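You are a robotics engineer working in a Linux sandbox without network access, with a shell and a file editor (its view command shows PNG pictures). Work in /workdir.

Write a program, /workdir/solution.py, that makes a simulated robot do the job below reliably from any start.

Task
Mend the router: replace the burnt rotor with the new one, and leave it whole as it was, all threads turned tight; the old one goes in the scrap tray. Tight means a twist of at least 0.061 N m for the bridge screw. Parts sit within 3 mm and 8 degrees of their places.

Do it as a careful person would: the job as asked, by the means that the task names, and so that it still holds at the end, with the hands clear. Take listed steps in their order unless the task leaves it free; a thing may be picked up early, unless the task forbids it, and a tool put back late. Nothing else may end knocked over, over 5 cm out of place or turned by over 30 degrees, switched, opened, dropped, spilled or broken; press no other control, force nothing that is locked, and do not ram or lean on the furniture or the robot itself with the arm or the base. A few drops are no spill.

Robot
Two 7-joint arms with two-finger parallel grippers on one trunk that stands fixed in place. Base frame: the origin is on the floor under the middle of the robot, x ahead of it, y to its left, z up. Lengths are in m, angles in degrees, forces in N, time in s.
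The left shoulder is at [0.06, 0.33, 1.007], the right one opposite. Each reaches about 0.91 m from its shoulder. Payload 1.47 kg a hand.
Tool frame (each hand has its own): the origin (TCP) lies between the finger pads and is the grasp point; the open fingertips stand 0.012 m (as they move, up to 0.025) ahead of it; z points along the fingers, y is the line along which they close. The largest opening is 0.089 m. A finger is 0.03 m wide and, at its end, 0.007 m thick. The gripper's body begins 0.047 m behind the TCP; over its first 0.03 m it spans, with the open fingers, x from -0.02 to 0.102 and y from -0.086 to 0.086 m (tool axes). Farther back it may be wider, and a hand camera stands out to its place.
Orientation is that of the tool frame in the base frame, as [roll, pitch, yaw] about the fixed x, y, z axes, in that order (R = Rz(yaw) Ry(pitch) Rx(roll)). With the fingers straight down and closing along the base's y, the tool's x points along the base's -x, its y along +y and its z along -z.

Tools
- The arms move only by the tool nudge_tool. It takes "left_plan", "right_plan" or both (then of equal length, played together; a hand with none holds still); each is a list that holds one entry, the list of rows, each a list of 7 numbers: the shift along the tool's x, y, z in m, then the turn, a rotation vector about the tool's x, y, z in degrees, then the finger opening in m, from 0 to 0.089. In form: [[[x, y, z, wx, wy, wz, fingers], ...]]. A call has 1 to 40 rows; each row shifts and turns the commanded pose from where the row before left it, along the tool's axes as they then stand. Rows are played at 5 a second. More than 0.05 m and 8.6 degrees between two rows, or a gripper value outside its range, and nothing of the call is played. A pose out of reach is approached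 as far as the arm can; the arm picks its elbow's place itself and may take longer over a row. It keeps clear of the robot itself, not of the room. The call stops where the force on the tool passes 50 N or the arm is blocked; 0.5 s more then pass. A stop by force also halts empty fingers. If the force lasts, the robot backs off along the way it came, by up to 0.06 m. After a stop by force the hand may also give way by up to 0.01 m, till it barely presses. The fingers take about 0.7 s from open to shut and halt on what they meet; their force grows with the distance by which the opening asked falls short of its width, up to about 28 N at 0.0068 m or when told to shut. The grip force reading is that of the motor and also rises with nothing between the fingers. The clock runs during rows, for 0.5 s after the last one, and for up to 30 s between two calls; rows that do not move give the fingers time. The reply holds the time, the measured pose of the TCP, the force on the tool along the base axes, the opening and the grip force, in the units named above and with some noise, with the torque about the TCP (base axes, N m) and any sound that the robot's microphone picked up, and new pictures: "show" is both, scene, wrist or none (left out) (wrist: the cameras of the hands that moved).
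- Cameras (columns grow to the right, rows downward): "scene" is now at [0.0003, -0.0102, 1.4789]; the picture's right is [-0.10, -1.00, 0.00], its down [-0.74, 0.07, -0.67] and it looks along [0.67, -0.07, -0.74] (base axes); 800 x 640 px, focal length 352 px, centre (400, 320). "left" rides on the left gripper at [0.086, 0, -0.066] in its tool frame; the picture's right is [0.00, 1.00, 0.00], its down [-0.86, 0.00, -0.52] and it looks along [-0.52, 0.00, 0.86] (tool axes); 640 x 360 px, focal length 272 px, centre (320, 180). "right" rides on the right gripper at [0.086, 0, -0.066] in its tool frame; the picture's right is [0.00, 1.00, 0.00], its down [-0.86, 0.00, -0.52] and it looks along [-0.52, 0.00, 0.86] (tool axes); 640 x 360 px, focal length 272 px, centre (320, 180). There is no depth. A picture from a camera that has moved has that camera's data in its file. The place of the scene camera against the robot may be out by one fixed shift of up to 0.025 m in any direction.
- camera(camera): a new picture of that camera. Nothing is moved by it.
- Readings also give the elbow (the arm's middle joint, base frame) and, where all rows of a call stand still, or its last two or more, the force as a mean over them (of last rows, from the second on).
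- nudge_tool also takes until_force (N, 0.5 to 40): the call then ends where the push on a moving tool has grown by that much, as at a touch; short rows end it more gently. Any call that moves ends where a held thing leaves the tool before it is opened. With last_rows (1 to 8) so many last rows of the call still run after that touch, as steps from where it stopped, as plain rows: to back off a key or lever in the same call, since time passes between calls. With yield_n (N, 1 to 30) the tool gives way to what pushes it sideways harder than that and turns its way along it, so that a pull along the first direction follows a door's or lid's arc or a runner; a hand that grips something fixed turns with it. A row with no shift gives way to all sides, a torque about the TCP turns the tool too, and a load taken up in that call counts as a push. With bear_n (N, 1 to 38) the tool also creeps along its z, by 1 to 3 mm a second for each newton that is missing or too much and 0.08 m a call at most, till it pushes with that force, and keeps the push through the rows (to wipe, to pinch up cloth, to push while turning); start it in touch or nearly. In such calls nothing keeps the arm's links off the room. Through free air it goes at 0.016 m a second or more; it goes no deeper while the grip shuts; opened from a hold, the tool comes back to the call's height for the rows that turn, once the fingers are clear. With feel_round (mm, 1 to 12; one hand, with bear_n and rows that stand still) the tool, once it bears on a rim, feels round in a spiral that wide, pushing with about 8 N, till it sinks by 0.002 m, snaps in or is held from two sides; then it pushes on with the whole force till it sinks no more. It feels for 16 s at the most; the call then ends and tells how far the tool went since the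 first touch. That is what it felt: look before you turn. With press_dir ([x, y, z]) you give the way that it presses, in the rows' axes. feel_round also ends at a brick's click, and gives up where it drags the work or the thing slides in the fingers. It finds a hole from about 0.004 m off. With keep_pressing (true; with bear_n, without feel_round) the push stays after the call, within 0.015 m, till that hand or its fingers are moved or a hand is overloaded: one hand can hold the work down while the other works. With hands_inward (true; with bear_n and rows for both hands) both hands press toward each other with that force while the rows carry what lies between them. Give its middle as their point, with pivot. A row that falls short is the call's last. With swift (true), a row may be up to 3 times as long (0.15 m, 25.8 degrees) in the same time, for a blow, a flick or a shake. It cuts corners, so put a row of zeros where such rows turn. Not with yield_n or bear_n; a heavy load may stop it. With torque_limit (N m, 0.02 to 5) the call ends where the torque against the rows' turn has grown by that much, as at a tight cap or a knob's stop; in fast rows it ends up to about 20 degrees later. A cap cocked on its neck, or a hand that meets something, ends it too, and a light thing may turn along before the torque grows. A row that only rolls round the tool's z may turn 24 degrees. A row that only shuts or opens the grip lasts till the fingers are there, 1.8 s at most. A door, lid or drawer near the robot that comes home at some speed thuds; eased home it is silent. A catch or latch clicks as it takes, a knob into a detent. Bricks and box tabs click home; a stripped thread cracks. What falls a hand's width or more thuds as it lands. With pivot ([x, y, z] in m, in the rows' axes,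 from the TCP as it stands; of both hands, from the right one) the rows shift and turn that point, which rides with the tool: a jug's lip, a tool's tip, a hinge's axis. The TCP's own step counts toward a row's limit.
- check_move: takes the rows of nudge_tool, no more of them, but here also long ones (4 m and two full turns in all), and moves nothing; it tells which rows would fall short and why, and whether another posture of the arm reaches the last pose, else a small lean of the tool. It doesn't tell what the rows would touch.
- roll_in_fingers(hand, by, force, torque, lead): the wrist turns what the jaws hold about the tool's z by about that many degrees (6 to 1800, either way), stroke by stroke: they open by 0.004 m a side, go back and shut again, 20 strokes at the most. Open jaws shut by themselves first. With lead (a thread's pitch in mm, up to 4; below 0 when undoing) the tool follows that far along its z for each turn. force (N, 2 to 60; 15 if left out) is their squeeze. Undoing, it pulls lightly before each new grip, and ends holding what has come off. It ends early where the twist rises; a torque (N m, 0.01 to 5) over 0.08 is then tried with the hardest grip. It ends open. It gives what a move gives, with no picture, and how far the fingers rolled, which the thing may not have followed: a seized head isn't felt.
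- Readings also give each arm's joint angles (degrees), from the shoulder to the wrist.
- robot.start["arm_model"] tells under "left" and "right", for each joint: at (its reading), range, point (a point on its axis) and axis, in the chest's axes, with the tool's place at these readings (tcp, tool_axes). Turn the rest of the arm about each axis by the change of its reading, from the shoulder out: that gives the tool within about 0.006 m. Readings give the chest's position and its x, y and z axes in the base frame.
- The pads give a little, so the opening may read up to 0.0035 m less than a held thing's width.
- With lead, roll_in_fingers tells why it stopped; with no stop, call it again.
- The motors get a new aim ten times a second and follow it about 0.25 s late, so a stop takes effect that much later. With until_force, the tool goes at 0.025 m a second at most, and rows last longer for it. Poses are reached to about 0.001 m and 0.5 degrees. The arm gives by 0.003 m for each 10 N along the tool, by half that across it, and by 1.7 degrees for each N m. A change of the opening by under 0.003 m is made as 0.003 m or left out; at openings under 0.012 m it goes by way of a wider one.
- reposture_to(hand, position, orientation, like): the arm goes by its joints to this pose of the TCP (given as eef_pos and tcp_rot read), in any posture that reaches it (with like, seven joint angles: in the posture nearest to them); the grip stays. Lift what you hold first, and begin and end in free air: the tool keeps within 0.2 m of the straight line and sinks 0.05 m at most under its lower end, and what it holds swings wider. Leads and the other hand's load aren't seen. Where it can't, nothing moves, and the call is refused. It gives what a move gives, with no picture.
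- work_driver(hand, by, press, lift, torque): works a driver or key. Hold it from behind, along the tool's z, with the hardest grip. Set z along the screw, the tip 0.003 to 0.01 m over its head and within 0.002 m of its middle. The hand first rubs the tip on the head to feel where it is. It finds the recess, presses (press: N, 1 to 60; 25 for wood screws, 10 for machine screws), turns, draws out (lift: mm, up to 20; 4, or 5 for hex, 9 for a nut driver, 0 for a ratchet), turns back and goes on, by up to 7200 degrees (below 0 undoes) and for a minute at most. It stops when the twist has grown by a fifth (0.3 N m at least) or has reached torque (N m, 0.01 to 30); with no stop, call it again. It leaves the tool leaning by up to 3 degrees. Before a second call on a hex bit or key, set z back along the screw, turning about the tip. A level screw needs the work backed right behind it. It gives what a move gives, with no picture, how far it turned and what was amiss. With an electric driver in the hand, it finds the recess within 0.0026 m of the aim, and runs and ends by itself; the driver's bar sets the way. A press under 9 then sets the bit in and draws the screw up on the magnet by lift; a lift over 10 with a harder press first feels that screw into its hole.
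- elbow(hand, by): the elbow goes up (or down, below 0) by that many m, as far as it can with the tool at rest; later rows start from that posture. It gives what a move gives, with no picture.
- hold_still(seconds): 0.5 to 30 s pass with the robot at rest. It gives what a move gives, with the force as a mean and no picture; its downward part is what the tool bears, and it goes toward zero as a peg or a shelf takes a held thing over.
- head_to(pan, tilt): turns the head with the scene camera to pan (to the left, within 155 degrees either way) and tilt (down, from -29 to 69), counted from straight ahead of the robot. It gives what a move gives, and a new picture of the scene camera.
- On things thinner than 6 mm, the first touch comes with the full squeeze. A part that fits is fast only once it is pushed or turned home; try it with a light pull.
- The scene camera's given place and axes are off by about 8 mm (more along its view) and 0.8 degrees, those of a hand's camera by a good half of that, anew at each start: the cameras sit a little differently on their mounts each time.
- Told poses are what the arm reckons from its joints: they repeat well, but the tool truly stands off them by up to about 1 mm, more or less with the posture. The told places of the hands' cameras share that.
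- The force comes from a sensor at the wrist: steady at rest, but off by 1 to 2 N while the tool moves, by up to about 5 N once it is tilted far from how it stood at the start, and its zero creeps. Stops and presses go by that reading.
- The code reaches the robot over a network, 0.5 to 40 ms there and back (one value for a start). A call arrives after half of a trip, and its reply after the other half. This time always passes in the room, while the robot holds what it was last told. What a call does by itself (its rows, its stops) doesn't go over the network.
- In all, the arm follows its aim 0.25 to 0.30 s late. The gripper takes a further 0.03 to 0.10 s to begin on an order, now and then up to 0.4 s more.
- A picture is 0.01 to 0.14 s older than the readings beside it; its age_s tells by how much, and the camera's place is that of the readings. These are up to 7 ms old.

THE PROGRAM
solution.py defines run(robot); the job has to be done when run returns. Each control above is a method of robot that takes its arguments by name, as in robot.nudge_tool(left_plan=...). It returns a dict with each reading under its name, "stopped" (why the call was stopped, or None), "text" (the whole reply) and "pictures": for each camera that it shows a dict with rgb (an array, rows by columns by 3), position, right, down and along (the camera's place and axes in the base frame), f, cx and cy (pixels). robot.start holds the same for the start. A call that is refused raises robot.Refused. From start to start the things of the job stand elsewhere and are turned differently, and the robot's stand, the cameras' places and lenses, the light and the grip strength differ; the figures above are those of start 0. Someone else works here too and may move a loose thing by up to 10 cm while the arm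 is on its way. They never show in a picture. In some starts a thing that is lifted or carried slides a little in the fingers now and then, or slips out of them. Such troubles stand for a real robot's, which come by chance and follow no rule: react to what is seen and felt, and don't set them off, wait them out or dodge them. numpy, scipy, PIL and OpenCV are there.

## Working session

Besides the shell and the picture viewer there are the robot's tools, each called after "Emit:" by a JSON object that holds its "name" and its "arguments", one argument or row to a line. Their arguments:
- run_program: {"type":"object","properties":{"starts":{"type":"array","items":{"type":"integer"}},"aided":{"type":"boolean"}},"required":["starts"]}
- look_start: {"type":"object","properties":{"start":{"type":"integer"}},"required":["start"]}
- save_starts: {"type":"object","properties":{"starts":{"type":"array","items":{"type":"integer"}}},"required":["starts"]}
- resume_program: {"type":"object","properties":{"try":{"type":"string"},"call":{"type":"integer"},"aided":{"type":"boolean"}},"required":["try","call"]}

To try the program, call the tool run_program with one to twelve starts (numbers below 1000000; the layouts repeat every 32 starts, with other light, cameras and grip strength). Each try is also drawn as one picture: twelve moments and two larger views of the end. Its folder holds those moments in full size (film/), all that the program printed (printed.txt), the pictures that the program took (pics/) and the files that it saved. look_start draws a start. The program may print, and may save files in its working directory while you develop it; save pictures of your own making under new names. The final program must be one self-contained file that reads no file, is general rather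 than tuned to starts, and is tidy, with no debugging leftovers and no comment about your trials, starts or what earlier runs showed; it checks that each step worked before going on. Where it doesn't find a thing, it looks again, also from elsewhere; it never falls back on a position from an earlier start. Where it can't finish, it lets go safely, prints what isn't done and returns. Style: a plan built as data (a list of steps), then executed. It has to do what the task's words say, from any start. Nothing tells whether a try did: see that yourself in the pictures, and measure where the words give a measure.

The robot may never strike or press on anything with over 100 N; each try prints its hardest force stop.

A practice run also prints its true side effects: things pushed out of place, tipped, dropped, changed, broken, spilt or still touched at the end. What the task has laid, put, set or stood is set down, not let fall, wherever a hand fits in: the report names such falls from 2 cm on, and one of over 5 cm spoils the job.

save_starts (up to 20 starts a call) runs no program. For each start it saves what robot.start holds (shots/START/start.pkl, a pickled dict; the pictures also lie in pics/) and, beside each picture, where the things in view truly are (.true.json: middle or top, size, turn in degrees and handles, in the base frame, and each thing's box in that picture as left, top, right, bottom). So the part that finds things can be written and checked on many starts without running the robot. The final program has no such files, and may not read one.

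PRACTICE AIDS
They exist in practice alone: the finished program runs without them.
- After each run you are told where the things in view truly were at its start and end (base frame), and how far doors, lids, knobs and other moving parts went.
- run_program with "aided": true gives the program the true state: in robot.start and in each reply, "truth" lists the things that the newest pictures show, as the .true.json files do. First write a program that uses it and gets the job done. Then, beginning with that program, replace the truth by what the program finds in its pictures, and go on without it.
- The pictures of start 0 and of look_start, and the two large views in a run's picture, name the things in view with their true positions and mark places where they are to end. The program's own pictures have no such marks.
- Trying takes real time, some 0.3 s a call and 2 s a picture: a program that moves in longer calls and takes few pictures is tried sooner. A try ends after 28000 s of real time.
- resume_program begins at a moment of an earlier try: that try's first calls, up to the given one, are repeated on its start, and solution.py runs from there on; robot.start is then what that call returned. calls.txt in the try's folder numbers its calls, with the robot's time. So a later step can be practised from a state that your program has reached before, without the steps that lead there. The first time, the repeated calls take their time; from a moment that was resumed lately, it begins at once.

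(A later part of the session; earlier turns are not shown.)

```bash
cd /workdir && cat src/b_vision.py && cat core.py && cat mk.sh
```

```text
# ---------------------------------------------------------------- seeing

def hidden(shape, points, eye, skin=0.2):
    """Which points the shape hides from the eye, all in the shape's frame."""
    rays = eye - points + 1e-9
    out = np.zeros(len(points), bool)
    for corner, x, y, half_x, half_y, bottom, top in shape:
        if top > bottom:
            starts = points - (x, y, (bottom + top) / 2)
            half = np.array([half_x, half_y, (top - bottom) / 2]) - skin
            near, far = np.sort([(-half - starts) / rays, (half - starts) / rays], axis=0)
            near, far = np.maximum(near.max(1), 0), far.min(1)
            hit = near < far
            probes = starts[hit, :2] + np.linspace(near[hit], far[hit], 12)[..., None] * rays[hit, :2]
            beyond = np.maximum(np.abs(probes) - (half_x - corner, half_y - corner), 0)
            out[hit] |= np.linalg.norm(beyond, axis=2).min(0) < corner - skin
    return out


def outline(shape, eye, gap=1.5):
    """Points and tangents of the shape's edges that the eye sees, in the shape's frame."""
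    angles = (np.arange(65) + 0.5) * np.pi / 32
    normals = np.c_[np.cos(angles), np.sin(angles)]
    lines = []
    for corner, x, y, half_x, half_y, bottom, top in shape:
        rim = (x, y) + np.sign(normals) * (half_x - corner, half_y - corner) + corner * normals
        front = ((eye[:2] - rim) * normals).sum(1) > 0
        sides = ((rim[1:] + rim[:-1]) / 2)[front[1:] != front[:-1]]
        run = np.r_[0, np.linalg.norm(np.diff(rim, axis=0), axis=1).cumsum()]
        marks = np.linspace(0, run[-1], max(16, int(run[-1] / gap)))
        rim = np.c_[np.interp(marks, run, rim[:, 0]), np.interp(marks, run, rim[:, 1])]
        lines += [np.c_[rim, np.full(len(rim), z)] for z in {bottom, top}]
        lines += [np.linspace((*side, bottom), (*side, top), int((top - bottom) / gap) + 1) for side in sides]
    points = np.vstack([(line[1:] + line[:-1]) / 2 for line in lines])
    tangents = np.vstack([line[1:] - line[:-1] for line in lines])
    seen = ~hidden(shape, points, eye)
    return points[seen], tangents[seen]


def sample(image, pixels):
    """The image's channels at the pixels; NaN outside it."""
    spots = pixels.reshape(-1, 2)[:, ::-1].T
    channels = [map_coordinates(image[..., c], spots, order=1, cval=np.nan) for c in range(image.shape[2])]
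    return np.stack(channels, -1).reshape(*pixels.shape[:-1], image.shape[2])


class Picture:
    """A hand camera's picture. The mount is the camera's true frame in its told one, shared by its pictures."""

    def __init__(self, shot, mount, screens):
        self.rgb, self.mount, self.screens = shot['rgb'], mount, screens
        self.told = frame(shot['position'])
        self.told[:3, :3] = Rotation.from_matrix(np.array([shot['right'], shot['down'], shot['along']]).T).as_matrix()
        self.focal, self.middle = shot['f'], np.array([shot['cx'], shot['cy']]) - 0.5
        rgb = self.rgb.astype(np.float32)
        self.smooth = cv2.GaussianBlur(np.sqrt(rgb + 4), (0, 0), 0.7)
        dx, dy = (cv2.Sobel(cv2.GaussianBlur(self.smooth, (0, 0), 0.8), -1, *order) / 8 for order in ((1, 0), (0, 1)))
        xx, yy, xy = (dx * dx).sum(2), (dy * dy).sum(2), (dx * dy).sum(2)
        self.grain = np.dstack([xx - yy, 2 * xy]) / (xx + yy + 0.06)[..., None]
        red, green, blue = cv2.split(np.log(cv2.GaussianBlur(rgb, (0, 0), 0.8) + 6))
        tint = np.dstack([red - green, blue - green, green])
        bench = (tint[..., 0] < -0.1) & (np.abs(tint[..., 1] + 0.15) < 0.25)
        self.tint = tint - (np.median(tint[bench], 0) if bench.any() else (-0.2, -0.15, 5))

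    @property
    def eye(self):
        return origin(self.told @ self.mount)

    def project(self, points, mount=None):
        local = apply(inverse(self.told @ (self.mount if mount is None else mount)), points)
        return local[:, :2] / np.maximum(local[:, 2:], MM) * self.focal + self.middle

    def shows(self, points):
        """Which points lie in the picture and behind nothing that is known."""
        pixels = self.project(points)
        shown = ((pixels > 3) & (pixels < np.array(self.rgb.shape[1::-1]) - 4)).all(1)
        for shape, place in self.screens:
            local = inverse(place)
            shown[shown] = ~hidden(shape, apply(local, points[shown]) / MM, apply(local, self.eye) / MM)
        return shown

    def likeness(self, colour, points):
        """How well the points' pixels have the colour, from 0 to 1; NaN where they are not shown."""
        middle, spread = COLOURS[colour]
        off = (((sample(self.tint, self.project(points)) - middle) / spread) ** 2).sum(1)
        return np.where(self.shows(points), np.exp(-off ** 2 / 8), np.nan)

    def contour(self, shape, place):
        """The shape's visible edge points (m, in its frame), with their pixels and normals."""
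        points, tangents = outline(shape, apply(inverse(place), self.eye) / MM)
        shown = self.shows(apply(place, points * MM))
        points, tangents = points[shown] * MM, tangents[shown] * MM
        pixels = self.project(apply(place, points))
        along = self.project(apply(place, points + 0.1 * tangents)) - pixels
        return points, pixels, along[:, ::-1] * (1, -1) / (np.linalg.norm(along, axis=1, keepdims=True) + 1e-9)

    def best_shift(self, pixels, normals, reach):
        """The shift of a contour that lays it best on the picture's edges, and the support that it has there."""
        shifts = np.array(list(product(range(-reach, reach + 1), repeat=2)))
        stride = len(pixels) // 400 + 1
        spots = np.round(pixels[::stride]).astype(int) + shifts[:, None]
        spots = np.clip(spots, 0, np.array(self.rgb.shape[1::-1]) - 1)
        nx, ny = normals[::stride].T
        support = np.einsum('spc,pc->s', self.grain[spots[..., 1], spots[..., 0]], np.c_[nx * nx - ny * ny, 2 * nx * ny])
        return shifts[support.argmax()], support.max() * stride

    def nearest_edges(self, pixels, normals, reach):
        """For each contour pixel the edge next to it along its normal, and a weight for that edge's strength."""
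        steps = np.arange(-reach - 1, reach + 1.1, 0.5)
        profile = sample(self.smooth, pixels[:, None] + steps[:, None] * normals[:, None])
        slope = np.nan_to_num(np.linalg.norm(profile[:, 2:] - profile[:, :-2], axis=2))
        steps, before, top, after = steps[2:-2], slope[:, :-2], slope[:, 1:-1], slope[:, 2:]
        peaks = np.where((top > before) & (top >= after), top, 0)
        best = np.arange(len(peaks)), (np.sqrt(peaks) * np.exp(-(steps / reach) ** 2)).argmax(1)
        offset = steps[best[1]] + 0.25 * (after - before)[best] / np.maximum((2 * top - before - after)[best], 1e-6)
        return pixels + np.clip(offset, -reach, reach)[:, None] * normals, np.clip(peaks[best] / 0.6 - 0.3, 0, 1)


def support(shape, place, pictures, reach=0):
    """The share of the shape's visible contour that lies on edges of the pictures."""
    contours = [(picture, *picture.contour(shape, place)[1:]) for picture in pictures]
    found = sum(picture.best_shift(pixels, normals, reach)[1] for picture, pixels, normals in contours)
    return found / (sum(len(pixels) for _, pixels, _ in contours) + 30)


def fit(shape, place, pictures, slack, reach=8, pivot=0.0, mount_slack=(0,) * 6):
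    """Lays a shape's contour on the pictures' edges and returns its frame.

    slack is how far it may be off along (mm) and about (degrees) its own axes, at the height pivot.
    With mount_slack the camera's mount is put right, too.
    """
    slack = np.r_[slack, mount_slack]
    mount, first_mount = pictures[0].mount, pictures[0].mount.copy()
    free = np.eye(12)[slack > 0] * slack

    def frames(change):
        x = change @ free
        return (place @ frame(x[:3] * MM + pivot * UP, x[3:6]) @ frame(-pivot * UP),
                first_mount @ frame(x[6:9] * MM, x[9:]))

    def misses(change):
        moved, mounted = frames(change)
        return np.concatenate([((picture.project(apply(moved, points), mounted) - edges) * normals).sum(1) * weights
                               for picture, points, normals, edges, weights in matches])

    change = np.zeros(len(free))
    for wide, narrow in ((reach, 4), (reach // 2, 3), (0, 3), (0, 2), (0, 2)):
        matches = []
        for picture in pictures:
            points, pixels, normals = picture.contour(shape, frames(change)[0])
            shift = picture.best_shift(pixels, normals, wide)[0]
            matches.append((picture, points, normals, *picture.nearest_edges(pixels + shift, normals, narrow)))
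        miss = misses(change)
        slopes = np.array([(misses(change + 1e-3 * unit) - miss) / 1e-3 for unit in np.eye(len(free))]).T
        step = np.zeros(len(free))
        for scale in (wide + narrow, narrow, *[narrow / 5] * 5):
            weighted = slopes.T * 0.5 / (1 + ((miss + slopes @ step) / scale) ** 2)
            step = -np.linalg.solve(weighted @ slopes + np.eye(len(free)), weighted @ miss + change)
        change = change + step
        mount[:] = frames(change)[1]
    return frames(change)[0]


CELL = 0.004
STANDING = (10, 10, 0, 0, 0, 10)


def colour_map(colour, pictures, grid):
    """How well the pictures agree on a colour at each point of a grid."""
    seen = np.array([picture.likeness(colour, grid.reshape(-1, 3)) for picture in pictures])
    return (np.nansum(seen, 0) / (np.isfinite(seen).sum(0) + 0.3)).reshape(grid.shape[:2])


def bench_grid(middle, half):
    ticks = np.arange(-half, half, CELL)
    return np.stack(np.meshgrid(ticks, ticks, [0.0], indexing='ij'), -1)[:, :, 0] + middle


def find(thing, pictures, middle, half, slack=STANDING, reach=8):
    """The frame of a thing that stands within half of middle, by its colours and then its edges; or None."""
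    grid = bench_grid(middle, half + 0.1)
    layers = [colour_map(colour, pictures, grid + height * MM * UP) for colour, _, height, _ in thing.marks]
    yaws = np.arange(0, thing.period or 1, 10)
    scores = np.zeros((len(yaws), *grid.shape[:2]))
    for score, yaw in zip(scores, yaws):
        for layer, (_, weight, _, spots) in zip(layers, thing.marks):
            for spot in spots:
                cells = np.round(apply(upright((0, 0, 0), yaw), (*spot, 0))[:2] * MM / CELL).astype(int)
                score += weight / len(spots) * np.roll(layer, -cells, (0, 1))
    best = scores.max(0) / sum(max(mark[1], 0) for mark in thing.marks)
    best[np.abs(grid - middle).max(2) > half] = 0
    peaks = np.argwhere((best == maximum_filter(best, 9)) & (best > max(0.25, 0.6 * best.max())))
    found = []
    for i, j in sorted(peaks, key=lambda cell: -best[tuple(cell)])[:4]:
        yaw = yaws[scores[:, i, j].argmax()]
        guesses = [upright(grid[i, j], yaw + turn) for turn in (range(-24, 25, 6) if thing.period else [0])]
        guess = max(guesses, key=lambda place: support(thing.shape, place, pictures, reach))
        place = fit(thing.shape, guess, pictures, slack, reach)
        found.append((best[i, j], support(thing.shape, place, pictures, reach // 2), place))
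    find.log = found
    found = [entry for entry in found if entry[1] > 0.2]
    return max(found, key=lambda entry: entry[0] * entry[1])[2] if found else None


import numpy as np, cv2, pickle
from scipy.spatial.transform import Rotation
np.set_printoptions(precision=4, suppress=True, linewidth=170)

UP = np.array([0.0, 0.0, 1.0])

def facing(yaw, lean=0.0):
    return Rotation.from_euler('ZY', [yaw, 180 - lean], degrees=True)

def pose(point, yaw, lean=0.0):
    return np.array([*point, yaw, lean], float)

def heading(yaw):
    return np.array([np.cos(np.radians(yaw)), np.sin(np.radians(yaw)), 0.0])

class Hand:
    def __init__(self, robot, side, readings):
        self.robot, self.side, self.readings = robot, side, readings
        j7 = self.read('joint angles')[6]
        self.goal = pose(self.position, (160 + j7) if side == 'left' else (-160 - j7))
        self.opening = min(float(self.read('opening')), 0.089) if self.read('grip_force') < 3 else 0.0
        self.resync()

    def read(self, name):
        return np.array(self.readings[f'{self.side}_{name}'], float)

    @property
    def position(self):
        return self.read('eef_pos')

    @property
    def rotation(self):
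        return Rotation.from_euler('xyz', self.read('tcp_rot'), degrees=True)

    def resync(self):
        self.aim = self.position, self.rotation
        y, z = self.rotation.apply([[0, 1, 0], [0, 0, 1]])
        yaw = np.degrees(np.arctan2(-y[0], y[1]))
        yaw += 360 * round((self.goal[3] - yaw) / 360)
        self.goal = pose(self.position, yaw, np.degrees(np.arctan2(z @ heading(yaw), -z[2])))

    def row(self, goal):
        at, turned = self.aim
        shift = np.round(turned.inv().apply(goal[:3] - at), 4)
        turn = np.round((turned.inv() * facing(*goal[3:])).as_rotvec(degrees=True), 2)
        self.aim = at + turned.apply(shift), turned * Rotation.from_rotvec(turn, degrees=True)
        self.goal = goal
        return [*shift.tolist(), *turn.tolist(), float(self.opening)]

    def rows(self, goal, step=0.04, turn=8.0):
        start, way = self.goal, goal - self.goal
        count = max(1, int(np.ceil(max(np.linalg.norm(way[:3]) / step, np.linalg.norm(way[3:]) / turn) - 1e-6)))
        return [self.row(start + way * (i + 1) / count) for i in range(count)]

    def play(self, rows, **options):
        for i in range(0, len(rows), 40):
            reply = self.robot.nudge_tool(**{f'{self.side}_plan': [rows[i:i + 40]]}, **options)
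            self.readings.update(reply)
            if reply['stopped']:
                self.resync()
                break
        return reply

    def move(self, *goals, opening=None, step=0.04, turn=8.0, still=0, **options):
        if opening is not None:
            self.opening = opening
        rows = [row for goal in goals for row in self.rows(goal, step, turn)]
        return self.play(rows + [self.row(self.goal) for _ in range(still)], **options)

    def say(self, tag=''):
        r = self.readings
        print(f'{tag:14s}', self.side[0], self.position, 'e', np.round((self.position - self.goal[:3]) * 1e3, 1), np.round((self.rotation * facing(*self.goal[3:]).inv()).as_rotvec(degrees=True), 1),
              'F', self.read('force'), 'T', self.read('torque'), 'g', self.read('opening'), self.read('grip_force'), 'J7', self.read('joint angles')[6], r.get('heard', ''), (r['stopped'] or '')[:110], 't', r['time_s'])
        r.pop('heard', None)

    def snap(self, name):
        reply = self.robot.camera(camera=self.side); self.readings.update(reply)
        pic = dict(reply['pictures'][self.side], tcp=self.position, rot=self.read('tcp_rot'), truth=reply.get('truth'), opening=self.read('opening'))
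        pickle.dump(pic, open(name + '.pkl', 'wb'))
        return pic

def dz(z): return np.array([0, 0, z, 0, 0])
def tr(readings, name): return [(t.get('centre', t.get('top')), t['yaw'], t.get('tilt')) for t in readings.get('truth', []) if t['name'] == name]
#!/bin/bash
cat core.py $1 > solution.py
```

```bash
cd /workdir && cat dv2.py && cat pm.py && cat d2.py && ls runs old v | head -150
```

```text
import pickle,glob,sys,time
exec(open('/workdir/src/a_base.py').read()+open('/workdir/src/b_vision.py').read())
np.set_printoptions(precision=3, suppress=True, linewidth=170)
def fingers(opening):
    return [box(17, 14, -60, 27, 0, i*(opening/MM/2+13)) for i in BOTH]
def load(f,mount=None):
    d=pickle.load(open(f,'rb'))
    if 'tool' not in d:
        d['tool']=frame(d['tcp']); d['tool'][:3,:3]=Rotation.from_euler('xyz',d['rot'],degrees=True).as_matrix()
    p=Picture(d,(d['mount'].copy() if 'mount' in d else np.eye(4)) if mount is None else mount,d.get('screens') or [(fingers(d['opening']),d['tool'])]); p.d=d; p.name=f; return p
def draw(p,items,sc=3,half=(110,110),centre=None,gamma=0.8):
    c=p.project(apply(items[0][1],[[0,0,np.mean([s[5]+s[6] for s in items[0][0]])*0.5e-3]]))[0] if centre is None else np.array(centre)
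    M=np.array([[sc,0,-(c[0]-half[0])*sc],[0,sc,-(c[1]-half[1])*sc]],float)
    im=cv2.warpAffine(p.rgb[...,::-1],M,(int(2*half[0]*sc),int(2*half[1]*sc)),flags=cv2.INTER_CUBIC); im=(255*(im/255.)**gamma).astype(np.uint8)
    for shape,place in items:
        for u in p.contour(shape,place)[1]*sc+M[:,2]: cv2.circle(im,(int(round(u[0])),int(round(u[1]))),0 if sc<3 else 1,(255,0,255),-1)
    cv2.putText(im,p.name.replace('runs/',''),(3,12),0,0.4,(0,255,255),1)
    return im
def sheet(ims,cols,out='v/a.jpg'):
    h=max(i.shape[0] for i in ims); w=max(i.shape[1] for i in ims)
    M=np.zeros((h*((len(ims)+cols-1)//cols),w*cols,3),np.uint8)
    for k,im in enumerate(ims): M[k//cols*h:k//cols*h+im.shape[0],k%cols*w:k%cols*w+im.shape[1]]=im
    cv2.imwrite(out,M,[cv2.IMWRITE_JPEG_QUALITY,92])
def truth(ps,name):
    for p in ps if isinstance(ps,list) else [ps]:
        for t in p.d['truth'] or []:
            if t['name']==name: return np.array(t.get('centre',t.get('top')))
def sixdof(F): return np.r_[F[:3,3]*1e3,Rotation.from_matrix(F[:3,:3]).as_rotvec(degrees=True)]
import sys,cv2,numpy as np,pickle
out,cols,sc=sys.argv[1],int(sys.argv[2]),float(sys.argv[3]); ims=[]
for f in sys.argv[4:]:
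    crop=None
    if '@' in f: f,c=f.split('@'); crop=[int(x) for x in c.split(',')]
    im=pickle.load(open(f,'rb'))['rgb'][...,::-1].copy() if f.endswith('pkl') else cv2.imread(f)
    if crop: im=im[crop[1]:crop[3],crop[0]:crop[2]]
    im=cv2.resize(im,None,fx=sc,fy=sc,interpolation=cv2.INTER_CUBIC if sc>1 else cv2.INTER_AREA)
    cv2.putText(im,f.replace('runs/','').replace('/pics',''),(3,12),0,0.4,(0,255,255),1); ims.append(im)
h=max(i.shape[0] for i in ims); w=max(i.shape[1] for i in ims)
M=np.zeros((h*((len(ims)+cols-1)//cols),w*cols,3),np.uint8)
for k,im in enumerate(ims): M[k//cols*h:k//cols*h+im.shape[0],k%cols*w:k%cols*w+im.shape[1]]=im
cv2.imwrite(out,M,[cv2.IMWRITE_JPEG_QUALITY,90])
def run(robot):
    rd=dict(robot.start); L=Hand(robot,'left',rd); R=Hand(robot,'right',rd)
    c=np.array(tr(rd,'router cap')[0][0])*[1,1,0]
    R.move(pose((0.28,-0.50,1.08),0))
    L.move(pose(c+0.95*UP,9),pose(c+0.866*UP,9),still=2)
    for yaw in (9,189,99):
        u=heading(yaw+90)
        for d in (-3,-1.5,0,1.5,3):
            L.move(pose(c+0.866*UP+u*d*1e-3,yaw),opening=0.075,still=3); a=(L.position-c)@u*1e3
            L.move(opening=0,still=5)
            print(yaw,d,'before %.2f after %.2f F %.2f'%(a,(L.position-c)@u*1e3,L.read('mean force')@u),L.read('opening'),rd.pop('heard',''))
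            if yaw==9 and abs(d)==3: L.snap(f'g{d}')
            L.move(opening=0.075,still=2)
    L.move(pose(c+0.95*UP,99))
    for k in range(4):
        tgt=pose(c+0.94*UP+[0.001*k,-0.0013*k,0],99); cmd=tgt.copy(); out=[]
        for i in range(5):
            L.move(cmd+dz(0.004),cmd+dz(0.002),cmd,still=1); e=L.position-tgt[:3]; out.append(np.round(e*1e3,1)); cmd[:3]-=e*0.8
        print('peck',*out)
    for k in range(4):
        tgt=pose(c+0.94*UP+[-0.003*k,0.0023*k,0],99); cmd=tgt.copy(); out=[]
        for i in range(6):
            L.move(cmd,still=1); e=L.position-tgt[:3]; out.append(np.round(e*1e3,1)); cmd[:3]-=e*0.5
        print('flat',*out)
    for i in range(4):
        L.move(still=5); L.say()
old:
e1.py
e10.py
e11.py
e12.py
e13.py
e14.py
e2.py
e3.py
e4.py
e5.py
e6.py
e7.py
e8.py
e9.py

runs:
003_start8
004_start8
005_start8
006_start8
007_start8
008_start8
009_start8
010_start8
011_start8
012_start8
013_start8
014_start8
015_start8
016_start8
017_start8
018_start8
019_start8
020_start12
020_start14
020_start17
020_start2
020_start7
020_start9
021_start14
021_start7
021_start8

v:
a.jpg
a.png
b.jpg
c.jpg
m0.jpg
m1.jpg
sheet1.png
sheet2.png
```

```bash
cd /workdir && cat d1.py && cat lib.py | head -150 && for f in old/e9.py old/e12.py old/e13.py old/e14.py; do echo "#### $f"; cat $f; done
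```

```text
def run(robot):
    import time; t0=time.time()
    rd=dict(robot.start); L=Hand(robot,'left',rd); R=Hand(robot,'right',rd)
    print(L.goal,R.goal)
    T={}
    def note():
        for t in rd['truth']:
            c=np.array(t.get('centre',t.get('top')))
            if t['name'] in T and np.linalg.norm(T[t['name']]-c)>0.002 and 'screw' not in t['name']: print('MOVED',t['name'],T[t['name']],c,rd['time_s'])
            T[t['name']]=c
    note()
    R.move(pose((0.36,-0.25,1.08),0,15),still=2); R.snap('surveyR'); note()
    R.move(pose((0.28,-0.50,1.08),0),opening=0,still=3); R.say('rest')
    L.move(pose((0.42,0.12,1.08),9,15),still=2); L.snap('surveyL'); note()
    c=T['router cap']*[1,1,0]
    for k,(yaw,lean,back,z) in enumerate([(9,25,0.08,0.95),(9,0,0,0.96),(99,0,0,0.96),(189,0,0,0.96),(279,0,0,0.96),(279,20,0.07,0.95)]):
        L.move(pose(c+z*UP-back*heading(yaw),yaw,lean),still=2); L.say('cal'); L.snap(f'cal{k}'); note()
    n=T['new rotor']*[1,1,0]; S=np.array([0.06,0.33,0]); u=(n-S)/np.linalg.norm(n-S)
    q=S+u*min(np.linalg.norm(n-S),0.67)
    for k,yaw in enumerate((189,99,9)):
        L.move(pose(q+0.95*UP,yaw),still=2); L.say('rot'); L.snap(f'rot{k}'); note()
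    L.move(pose(c+0.95*UP,9),pose(c+0.866*UP,9),still=2); L.say('open')
    for yaw in (9,99):
        L.move(pose(c+0.866*UP,yaw),opening=0.089,still=2)
        L.move(opening=0,still=5); L.move(still=3); L.say('shut'); 
        for d in (1,-1,0):
            L.move(pose(c+0.866*UP+heading(yaw+90)*d*1e-3,yaw),still=4); L.say(f'd {d}'); print('     ',np.round((L.position-c)@heading(yaw+90)*1e3,2),np.round(L.read('mean force')@heading(yaw+90),2))
        if yaw==9: L.move(opening=0.089,still=3)
    L.move(L.goal+dz(0.012),step=0.003); L.say('pop')
    L.move(L.goal+dz(0.075),still=2); L.say('up'); L.snap('capheld'); note()
    L.move(pose(c+0.885*UP,99),step=0.01); L.say('down')
    L.move(pose(c+0.858*UP,99),step=0.002,until_force=18); L.say('push'); print(tr(rd,'router cap'))
    L.move(opening=0.089,still=3); L.move(pose(c+0.95*UP,99),still=2); L.snap('capback'); print(tr(rd,'router cap'))
    print('real',time.time()-t0,t0)
import numpy as np, cv2, pickle
from scipy.spatial.transform import Rotation as Rot
np.set_printoptions(precision=4, suppress=True, linewidth=160)
def down(yaw=0.0, lean=0.0):
    """yaw 0: camera on the robot's side. lean>0: fingers point away from camera side"""
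    return Rot.from_euler('z',yaw,degrees=True)*Rot.from_euler('xyz',[180,0,180],degrees=True)*Rot.from_euler('y',-lean,degrees=True)
def tip(g): return np.interp(g,[0,.012,.025,.04,.055,.07,.089],[.0245,.0252,.025,.024,.0222,.0187,.012])
class Arm:
    def __init__(s, robot, side, st):
        s.r=robot; s.side=side; s.st=st; s.quiet=False
        s.sync(); s.open=st['last'][side+'_opening'] if st['last'][side+'_grip_force']<3 else 0
    def sync(s):
        s.p=s.pos.copy(); s.R=s.rot
    @property
    def pos(s): return np.array(s.st['last'][s.side+'_eef_pos'])
    @property
    def rot(s): return Rot.from_euler('xyz',s.st['last'][s.side+'_tcp_rot'],degrees=True)
    def get(s,k): return np.array(s.st['last'].get(s.side+'_'+k))
    def rows(s,p,R,g,step=0.04,astep=8.0,n=None):
        d=p-s.p; w=(s.R.inv()*R).as_rotvec(degrees=True)
        n=n or max(1,int(np.ceil(max(np.linalg.norm(d)/step,np.linalg.norm(w)/astep))))
        out=[]
        q=s.p.copy(); p0=s.p.copy()
        for i in range(n):
            Ri=s.R*Rot.from_rotvec(w*i/n,degrees=True)
            v=np.round(Ri.inv().apply(p0+d*(i+1)/n-q),4); q=q+Ri.apply(v)
            out.append([float(x) for x in (*v,*(w/n),g)])
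        s.p=q; s.R=R
        return out
    def play(s,rows,**kw):
        rep=s.r.nudge_tool(**{s.side+'_plan':[rows]},**kw); s.st['last']=rep; return rep
    def say(s,tag=''):
        rep=s.st['last']
        if not s.quiet: print(tag,s.side[0],s.pos,'e',np.round((s.pos-s.p)*1e3,1),np.round((s.rot*s.R.inv()).as_rotvec(degrees=True),1),'F',s.get('force'),'T',s.get('torque'),'g',s.get('opening'),s.get('grip_force'),'J7',s.get('joint angles')[6],rep.get('heard',''),(rep['stopped'] or '')[:150])
    def go(s,p=None,R=None,g=None,step=0.04,astep=8.0,still=0,tag='',**kw):
        p=s.p if p is None else np.array(p,float); R=s.R if R is None else R
        if g is not None: s.open=g
        rows=s.rows(p,R,min(s.open,0.089),step,astep)+[[0,0,0,0,0,0,min(s.open,.089)]]*still
        while rows:
            rep=s.play(rows[:40],**kw); rows=rows[40:]
            if rep['stopped']: break
        s.say(tag)
        if rep['stopped'] or 'bear_n' in kw or 'yield_n' in kw: s.sync()
        return rep
    def fine(s,p,R,n=2):
        for i in range(n):
            if np.linalg.norm(s.pos-p)<0.00025 and (s.rot*R.inv()).magnitude()<0.004: break
            s.go(s.p+(p-s.pos),R*s.rot.inv()*s.R,still=2,tag='fine')
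    def snap(s,name,cam=None):
        cam=cam or s.side
        rep=s.r.camera(camera=cam); pic=dict(rep['pictures'][cam]); s.st['last']=rep if s.side+'_eef_pos' in rep else s.st['last']
        pic['tcp']=s.pos; pic['rot']=s.get('tcp_rot'); pic['truth']=rep.get('truth'); pic['opening']=s.get('opening')
        pickle.dump(pic,open(name+'.pkl','wb')); cv2.imwrite(name+'.png',pic['rgb'][...,::-1])
        return pic
    def look(s,target,dist,yaw=0,lean=0,g=None):
        R=down(yaw,lean)
        along=R.apply([-0.517,0,0.856])
        cam=np.array(target)-along*dist
        return s.go(cam-R.apply([0.086,0,-0.066]),R,g,still=2)
def setup(robot):
    st={'last':robot.start}
    return Arm(robot,'left',st),Arm(robot,'right',st),st
def tr(st,name):
    return [(t['centre'],t['yaw'],t['tilt']) for t in st['last'].get('truth',[]) if t['name']==name]
def path(s,way):
    """way: list of (p,R,g) one row each"""
    rows=[]
    for p,R,g in way:
        rows+=s.rows(np.array(p),R,g,n=1)
    return rows
#### old/e9.py
def run(robot):
    L,R,st=setup(robot)
    R.quiet=True
    def mean(n=4):
        T=[];F=[]
        for i in range(n):
            st['last']=robot.hold_still(seconds=0.5); T.append(R.get('torque')); F.append(R.get('force'))
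        return np.round(np.mean(F,0),1),np.round(np.mean(T,0),3)
    p=R.pos+[0,0,-0.0005]
    print(mean())
    for a in list(range(4,40,4))+[50,60,50,40,30,20,10]+list(range(5,-100,-5)):
        rep=R.go(p,down(-81+a),astep=4)
        print(a,R.pos,*mean(),tr(st,'bridge screw')[-1],tr(st,'hex screwdriver')[0][1:],rep.get('heard',''))
#### old/e12.py
def run(robot):
    L,R,st=setup(robot)
    R.go([0.35,-0.25,1.0]); R.go(None,down(0))
    c=np.array([0.5487,0.094,0])
    B=np.array([0.44,0.11,0]); G=np.array([0.44,0.02,0])
    L.go(B+[0,0,0.92]); L.go(B+[0,0,0.79],step=0.02); L.go(B+[0,0,0.77],step=0.001,until_force=2,tag='bridge down')
    L.go(g=0.04,still=3); L.go(L.p+[0,0,0.04],still=2); L.snap('a'); print(tr(st,'bearing bridge'),tr(st,'bridge screw'))
    L.go(B+[0,0,0.91],g=0.072); L.go(c+[0,0,0.91],still=2); L.snap('b')
    L.go(c+[0,0,0.8545],step=0.01); L.fine(c+[0,0,0.8545],down(99)); L.go(g=0,still=4); L.snap('c')
    for k in range(4):
        L.go(L.p+[0,0,0.0015],still=1); print('    ',tr(st,'brush ring'))
    L.go(c+[0,0,0.91],step=0.004); L.go(G+[0,0,0.91]); L.go(G+[0,0,0.78],step=0.02); L.go(G+[0,0,0.76],step=0.001,until_force=2,tag='ring down')
    L.go(g=0.072,still=3); L.go(L.p+[0,0,0.04],still=2); L.snap('d'); print(tr(st,'brush ring'))
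    L.go(G+[0,0,0.91],g=0.04); L.go(c+[0,0,0.91],still=2); L.snap('e')
    print('MARK',st['last']['time_s'])
    L.go(c+[0,0,0.86],step=0.01); L.fine(c+[0,0,0.86],down(99)); L.go(g=0,still=4); L.snap('f')
    for k in range(4):
        L.go(L.p+[0,0,0.0015],still=1); print('    ',tr(st,'burnt rotor'))
    L.go(c+[0,0,0.975],step=0.005); print('    ',tr(st,'burnt rotor')); L.snap('g')
    L.go([0.549,0.25,0.975])
    R.go([0.45,0,1.0])
    R.look(c+[0,0,0.83],0.17,0,-25); R.snap('h')
    R.look(c+[0,0,0.83],0.15,0,10); R.snap('i')
    R.go([0.35,-0.2,1.0],down(0))
    L.go(c+[0,0,0.975])
    print('MARK',st['last']['time_s'])
#### old/e13.py
def run(robot):
    L,R,st=setup(robot)
    c=np.array([0.5490,0.094,0])
    B=np.array([0.4405,0.1097,0]); G=np.array([0.44,0.02,0])
    def trial(name,z0,z1,offs,step=0.003):
        for d in offs:
            p=c+[d[0]*1e-3,d[1]*1e-3,0]; Rr=down(99+(d[2] if len(d)>2 else 0))
            L.quiet=True; L.go(p+[0,0,z0],Rr,step=0.01); L.fine(p+[0,0,z0],Rr,1); L.quiet=False
            L.go(L.p*[1,1,0]+[0,0,z1],step=step,until_force=3,tag=f'{name} {d}'); print('    ',tr(st,name))
        L.quiet=True
    trial('burnt rotor',0.935,0.857,[(0,2),(2,0),(0,-3.5),(3.5,0),(0,0)],0.005)
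    L.go(g=0.04,still=3); L.go(c+[0,0,0.91],still=2); print('REL',tr(st,'burnt rotor'))
    L.go(G+[0,0,0.91],g=0.072); L.go(G+[0,0,0.7735]); L.fine(G+[0,0,0.7735],down(99)); L.go(g=0,still=4)
    L.go(G+[0,0,0.91]); L.go(c+[0,0,0.91]); L.snap('a')
    trial('brush ring',0.89,0.852,[(0,1.5),(1.5,0),(0,-3),(3,0),(0,0,4),(0,0)])
    L.go(g=0.072,still=3); L.go(c+[0,0,0.91],still=2); print('REL',tr(st,'brush ring'))
    L.go(B+[0,0,0.91],g=0.04); L.go(B+[0,0,0.7785]); L.fine(B+[0,0,0.7785],down(99)); L.go(g=0,still=4)
    L.go(B+[0,0,0.92]); L.go(c+[0,0,0.92]); L.snap('b')
    trial('bearing bridge',0.908,0.883,[(0,1),(1,0),(0,-2),(-2,0),(0,0,3),(0,0,-5),(0,0)],0.002)
    L.go(g=0.04,still=3); L.go(c+[0,0,0.91],still=2); print('REL',tr(st,'bearing bridge'),tr(st,'bridge screw')); L.snap('c')
#### old/e14.py
def run(robot):
    L,R,st=setup(robot)
    c=np.array([0.5487,0.094,0])
    def mean(n=4):
        T=[];F=[]
        for i in range(n):
            st['last']=robot.hold_still(seconds=0.5); T.append(L.get('torque')); F.append(L.get('force'))
        F=np.mean(F,0);T=np.mean(T,0); r=L.pos-s; 
        return np.round(F,1),round(T[2]+r[0]*F[1]-r[1]*F[0],3)
    for sg in (-1,1):
        s=c+Rot.from_euler('z',9,degrees=True).apply([0,0.023*sg,0])
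        def pose(a,z,off=0.010*sg):
            Rr=down(99+a); return s+[0,0,z]-Rr.apply([off,0,0]),Rr
        L.go(*pose(30,0.91),g=0.014,still=2); L.fine(*pose(30,0.91))
        z=0.8857
        L.go(*pose(30,z),step=0.003); print(mean())
        L.quiet=True
        if sg<0:
            L.go(g=0,still=3)
            for a in range(25,-35,-5):
                L.go(*pose(a,z)); print(a,mean(),L.get('opening'),tr(st,'bridge screw')[-1])
            L.go(g=0.013,still=2); L.go(*pose(0,z)); L.go(*pose(30,z))
        for n in (12,12,7,7,3,3,3,3):
            way=[(*pose(30,z),0)]+[(*pose(30-60*(i+1)/n,z),0) for i in range(n)]
            L.play(path(L,way),swift=True); print(n,L.get('opening'),L.get('force'),[t[1] for t in tr(st,'bridge screw')])
            way=[(*pose(-30,z),0.013)]+[(*pose(a,z),0.013) for a in (-10,10,30,30)]
            L.play(path(L,way),swift=True)
        L.go(L.p+[0,0,0.025])
```

View /workdir/start0/pics/000_scene.png

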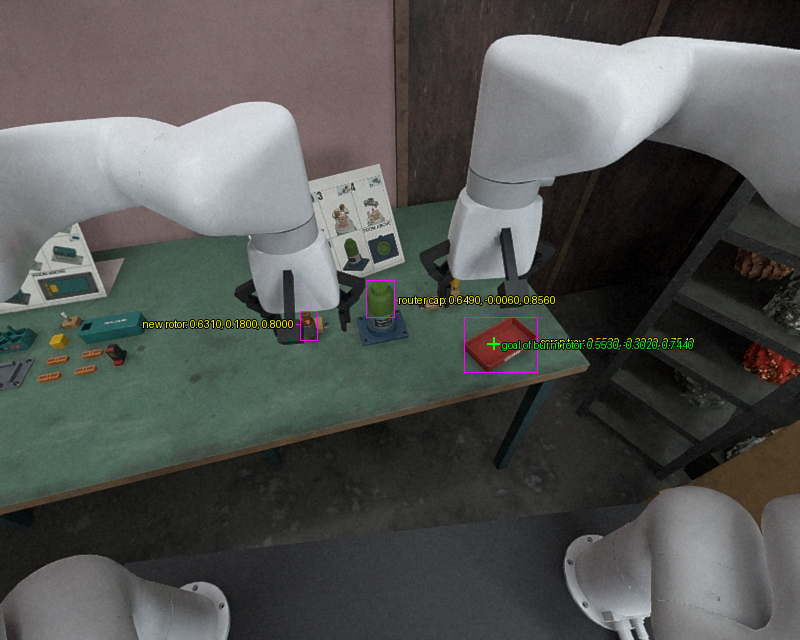

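```bash
cd /workdir && for f in old/e5.py old/e6.py old/e7.py old/e8.py old/e10.py old/e11.py; do echo "#### $f"; cat $f; done; for d in runs/01[1-9]*; do echo $d $(ls $d | tr '\n' ' '); done
```

```text
#### old/e5.py
def run(robot):
    L,R,st=setup(robot)
    R.go([0.35,-0.35,1.1])
    c=np.array([0.549,0.094,0])
    L.go(c+[0,0,0.96],down(30))
    for k in range(3):
        st['last']=robot.hold_still(seconds=0.5); L.say('hold')
    for d in ([0.01,0,0],[0,0.01,0],[0,0,0.01],[0.0005,0,0]):
        L.go(c+[0,0,0.96]+d); L.go(c+[0,0,0.96]); L.go(still=3,tag='still')
    L.fine(c+[0,0,0.96],down(30),4)
    L.snap('a')
    L.go(c+[0,0,0.866],step=0.01); L.fine(c+[0,0,0.866],down(30))
    L.go(g=0,still=5)
    for a in list(range(33,60,3))+list(range(60,130,10)):
        L.go(None,down(a),still=2,tag=f'{a}'); print('    ',tr(st,'router cap'))
    L.go(L.p+[0,0,0.004],step=0.001,until_force=4);print('    ',tr(st,'router cap'))
    print(st['last']['text'])
#### old/e6.py
def run(robot):
    L,R,st=setup(robot)
    c=np.array([0.549,0.094,0])
    a=30
    for lim in (0.2,0.3,0.5,0.8):
        L.go(None,down(a+10),astep=2,torque_limit=lim,tag=f'lim{lim}'); print('    ',tr(st,'router cap'))
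        L.go(None,down(a),astep=2,torque_limit=lim,tag=f'back{lim}'); print('    ',tr(st,'router cap'))
    for k in range(8):
        L.go(L.p+[0,0,0.001],still=2);print('    ',tr(st,'router cap'))
#### old/e7.py
def run(robot):
    L,R,st=setup(robot)
    R.go([0.35,-0.35,1.1])
    c=np.array([0.549,0.094,0])
    L.go(c+[0,0,0.96],down(9))
    L.go(c+[0,0,0.866],step=0.01); L.fine(c+[0,0,0.866],down(9))
    L.go(g=0,still=5)
    L.go(c+[0,0,0.874],step=0.001); L.go(c+[0,0,0.95],step=0.01)
    L.go([0.43,0.22,0.95]); L.go([0.43,0.22,0.80]); L.go([0.43,0.22,0.78],until_force=3,step=0.002)
    L.go(g=0.089,still=4); L.go(L.p+[0,0,0.2]); L.snap('a')
    print('MARK',st['last']['time_s'])
    L.go([0.4,0.3,1.05])
    d=np.array([0.632,-0.1155,0])
    R.go(d+[0,0,0.93],down(-81),still=2); R.snap('d0')
    R.go(d+[0,0,0.85],step=0.01); R.fine(d+[0,0,0.85],down(-81)); R.snap('d1')
    R.go(g=0,still=5); R.snap('d2')
    R.go(d+[0,0,0.92],step=0.005); R.snap('d3'); print(tr(st,'hex screwdriver'))
    R.go(d+[0,0,0.98])
    s=c+Rot.from_euler('z',9,degrees=True).apply([0,-0.023,0])
    R.go(s+[0,0,0.98]); R.go(s+[0,0,0.967],step=0.005,still=2); R.snap('d4'); print(tr(st,'hex screwdriver'),tr(st,'bridge screw'))
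    for k in range(3):
        rep=robot.work_driver(hand='right',by=-720,press=10,lift=5); st['last']=rep; R.sync(); R.say()
        print(rep['time_s'],rep['text'][rep['text'].find('head pan'):]); print(tr(st,'hex screwdriver'),tr(st,'bridge screw'))
        R.snap(f'w{k}')
#### old/e8.py
def run(robot):
    L,R,st=setup(robot)
    c=np.array([0.5487,0.094,0])
    s=c+Rot.from_euler('z',9,degrees=True).apply([0,0.023,0])
    def pose(a,z,off=0.011):
        Rr=down(99+a); return s+[0,0,z]-Rr.apply([off,0,0]),Rr
    L.go(*pose(0,0.93),g=0.018,still=2); L.snap('s0')
    L.go(*pose(0,0.895),step=0.01);L.fine(*pose(0,0.895)); L.snap('s1')
    L.go(*pose(0,0.883),step=0.001,until_force=2,tag='touch'); z=L.pos[2]+0.0007
    L.go(*pose(0,z),still=2); L.snap('s2')
    L.go(g=0,still=5); L.snap('s3')
    for a in range(5,45,5):
        L.go(*pose(a,z),still=2,tag=str(a)); print('    ',tr(st,'bridge screw'))
    L.snap('s4')
    for a in range(35,-25,-5):
        L.go(*pose(a,z),still=2,tag=str(a)); print('    ',tr(st,'bridge screw'))
    L.snap('s5')
#### old/e10.py
import time
def run(robot):
    L,R,st=setup(robot)
    c=np.array([0.5487,0.094,0])
    s=c+Rot.from_euler('z',9,degrees=True).apply([0,0.023,0])
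    def pose(a,z,off=0.010):
        Rr=down(99+a); return s+[0,0,z]-Rr.apply([off,0,0]),Rr
    L.go(*pose(-30,0.90),g=0.014,still=2)
    z=0.8852
    L.go(*pose(-30,z),step=0.003,until_force=3)
    for k in range(18):
        way=[]
        for j in range(4):
            way+=[(*pose(-30,z),0)]
            for a in (-10,10,30,30): z+=0.0008/24; way+=[(*pose(a,z),0)]
            way+=[(*pose(30,z),0.013)]
            for a in (10,-10,-30,-30): way+=[(*pose(a,z),0.013)]
        t0=time.time()
        rep=L.play(path(L,way),swift=True); L.say(f'{k} t={rep["time_s"]} {time.time()-t0:.1f}')
        print('    ',tr(st,'bridge screw')[0])
        if rep['stopped']: break
    L.snap('a')
#### old/e11.py
import time
def run(robot):
    L,R,st=setup(robot)
    c=np.array([0.5487,0.094,0])
    L.go(L.p+[0,0,0.03])
    for d in (0.00004,0.00006,0.00014,0.0004):
        p=L.pos; L.play([[0,0,-d,0,0,0,0.013]]*40); print(d*40,L.pos-p)
    for d in (0.04,0.06,0.14):
        p=L.rot; L.play([[0,0,0,0,0,d,0.013]]*40); print(d*40,(p.inv()*L.rot).as_rotvec(degrees=True))
    L.sync()
    s=c+Rot.from_euler('z',9,degrees=True).apply([0,-0.023,0])
    def pose(a,z,off=-0.010):
        Rr=down(99+a); return s+[0,0,z]-Rr.apply([off,0,0]),Rr
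    L.go(*pose(-30,0.91),g=0.014,still=2); L.fine(*pose(-30,0.91))
    z=0.8855
    L.go(*pose(-30,z),step=0.003,until_force=3)
    for k in range(10):
        way=[]
        for j in range(4):
            way+=[(*pose(-30,z),0)]
            for a in (-10,10,30,30): way+=[(*pose(a,z),0)]
            way+=[(*pose(30,z),0.013)]
            for a in (10,-10,-30,-30): way+=[(*pose(a,z),0.013)]
        rep=L.play(path(L,way),swift=True)
        print('    ',tr(st,'bridge screw')[-1],rep.get('heard'))
        if rep['stopped']: break
    L.go(L.p+[0,0,0.03],g=0.04)
    L.go(c+[0,0,0.91],down(99),still=2); L.snap('a')
    print('MARK',st['last']['time_s'])
    z=0.8855
    L.go(c+[0,0,z],step=0.005); L.fine(c+[0,0,z],down(99)); L.go(g=0,still=4); L.snap('b')
    for k in range(8):
        L.go(L.p+[0,0,0.001],still=1); print('    ',tr(st,'bearing bridge'),tr(st,'bridge screw'))
    L.go(L.p+[0,0,0.03],step=0.003);  print('    ',tr(st,'bearing bridge'),tr(st,'bridge screw')); L.snap('c')
    R.look(c+[0,0,0.88],0.22,20,55); R.snap('d')
runs/011_start8 a.pkl a.png calls.txt d0.pkl d0.png d1.pkl d1.png d2.pkl d2.png d3.pkl d3.png d4.pkl d4.png film film.png pics printed.txt solution.py w0.pkl w0.png w1.pkl w1.png w2.pkl w2.png
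runs/012_start8 calls.txt film film.png pics printed.txt s0.pkl s0.png s1.pkl s1.png s2.pkl s2.png s3.pkl s3.png s4.pkl s4.png s5.pkl s5.png solution.py
runs/013_start8 calls.txt film film.png pics printed.txt solution.py
runs/014_start8 calls.txt film film.png printed.txt solution.py
runs/015_start8 a.pkl a.png calls.txt film film.png pics printed.txt solution.py
runs/016_start8 a.pkl a.png b.pkl b.png c.pkl c.png calls.txt d.pkl d.png film film.png pics printed.txt solution.py
runs/017_start8 a.pkl a.png b.pkl b.png c.pkl c.png calls.txt d.pkl d.png e.pkl e.png f.pkl f.png film film.png g.pkl g.png h.pkl h.png i.pkl i.png pics printed.txt solution.py
runs/018_start8 a.pkl a.png b.pkl b.png c.pkl c.png calls.txt film film.png pics printed.txt solution.py
runs/019_start8 calls.txt film film.png printed.txt solution.py
```

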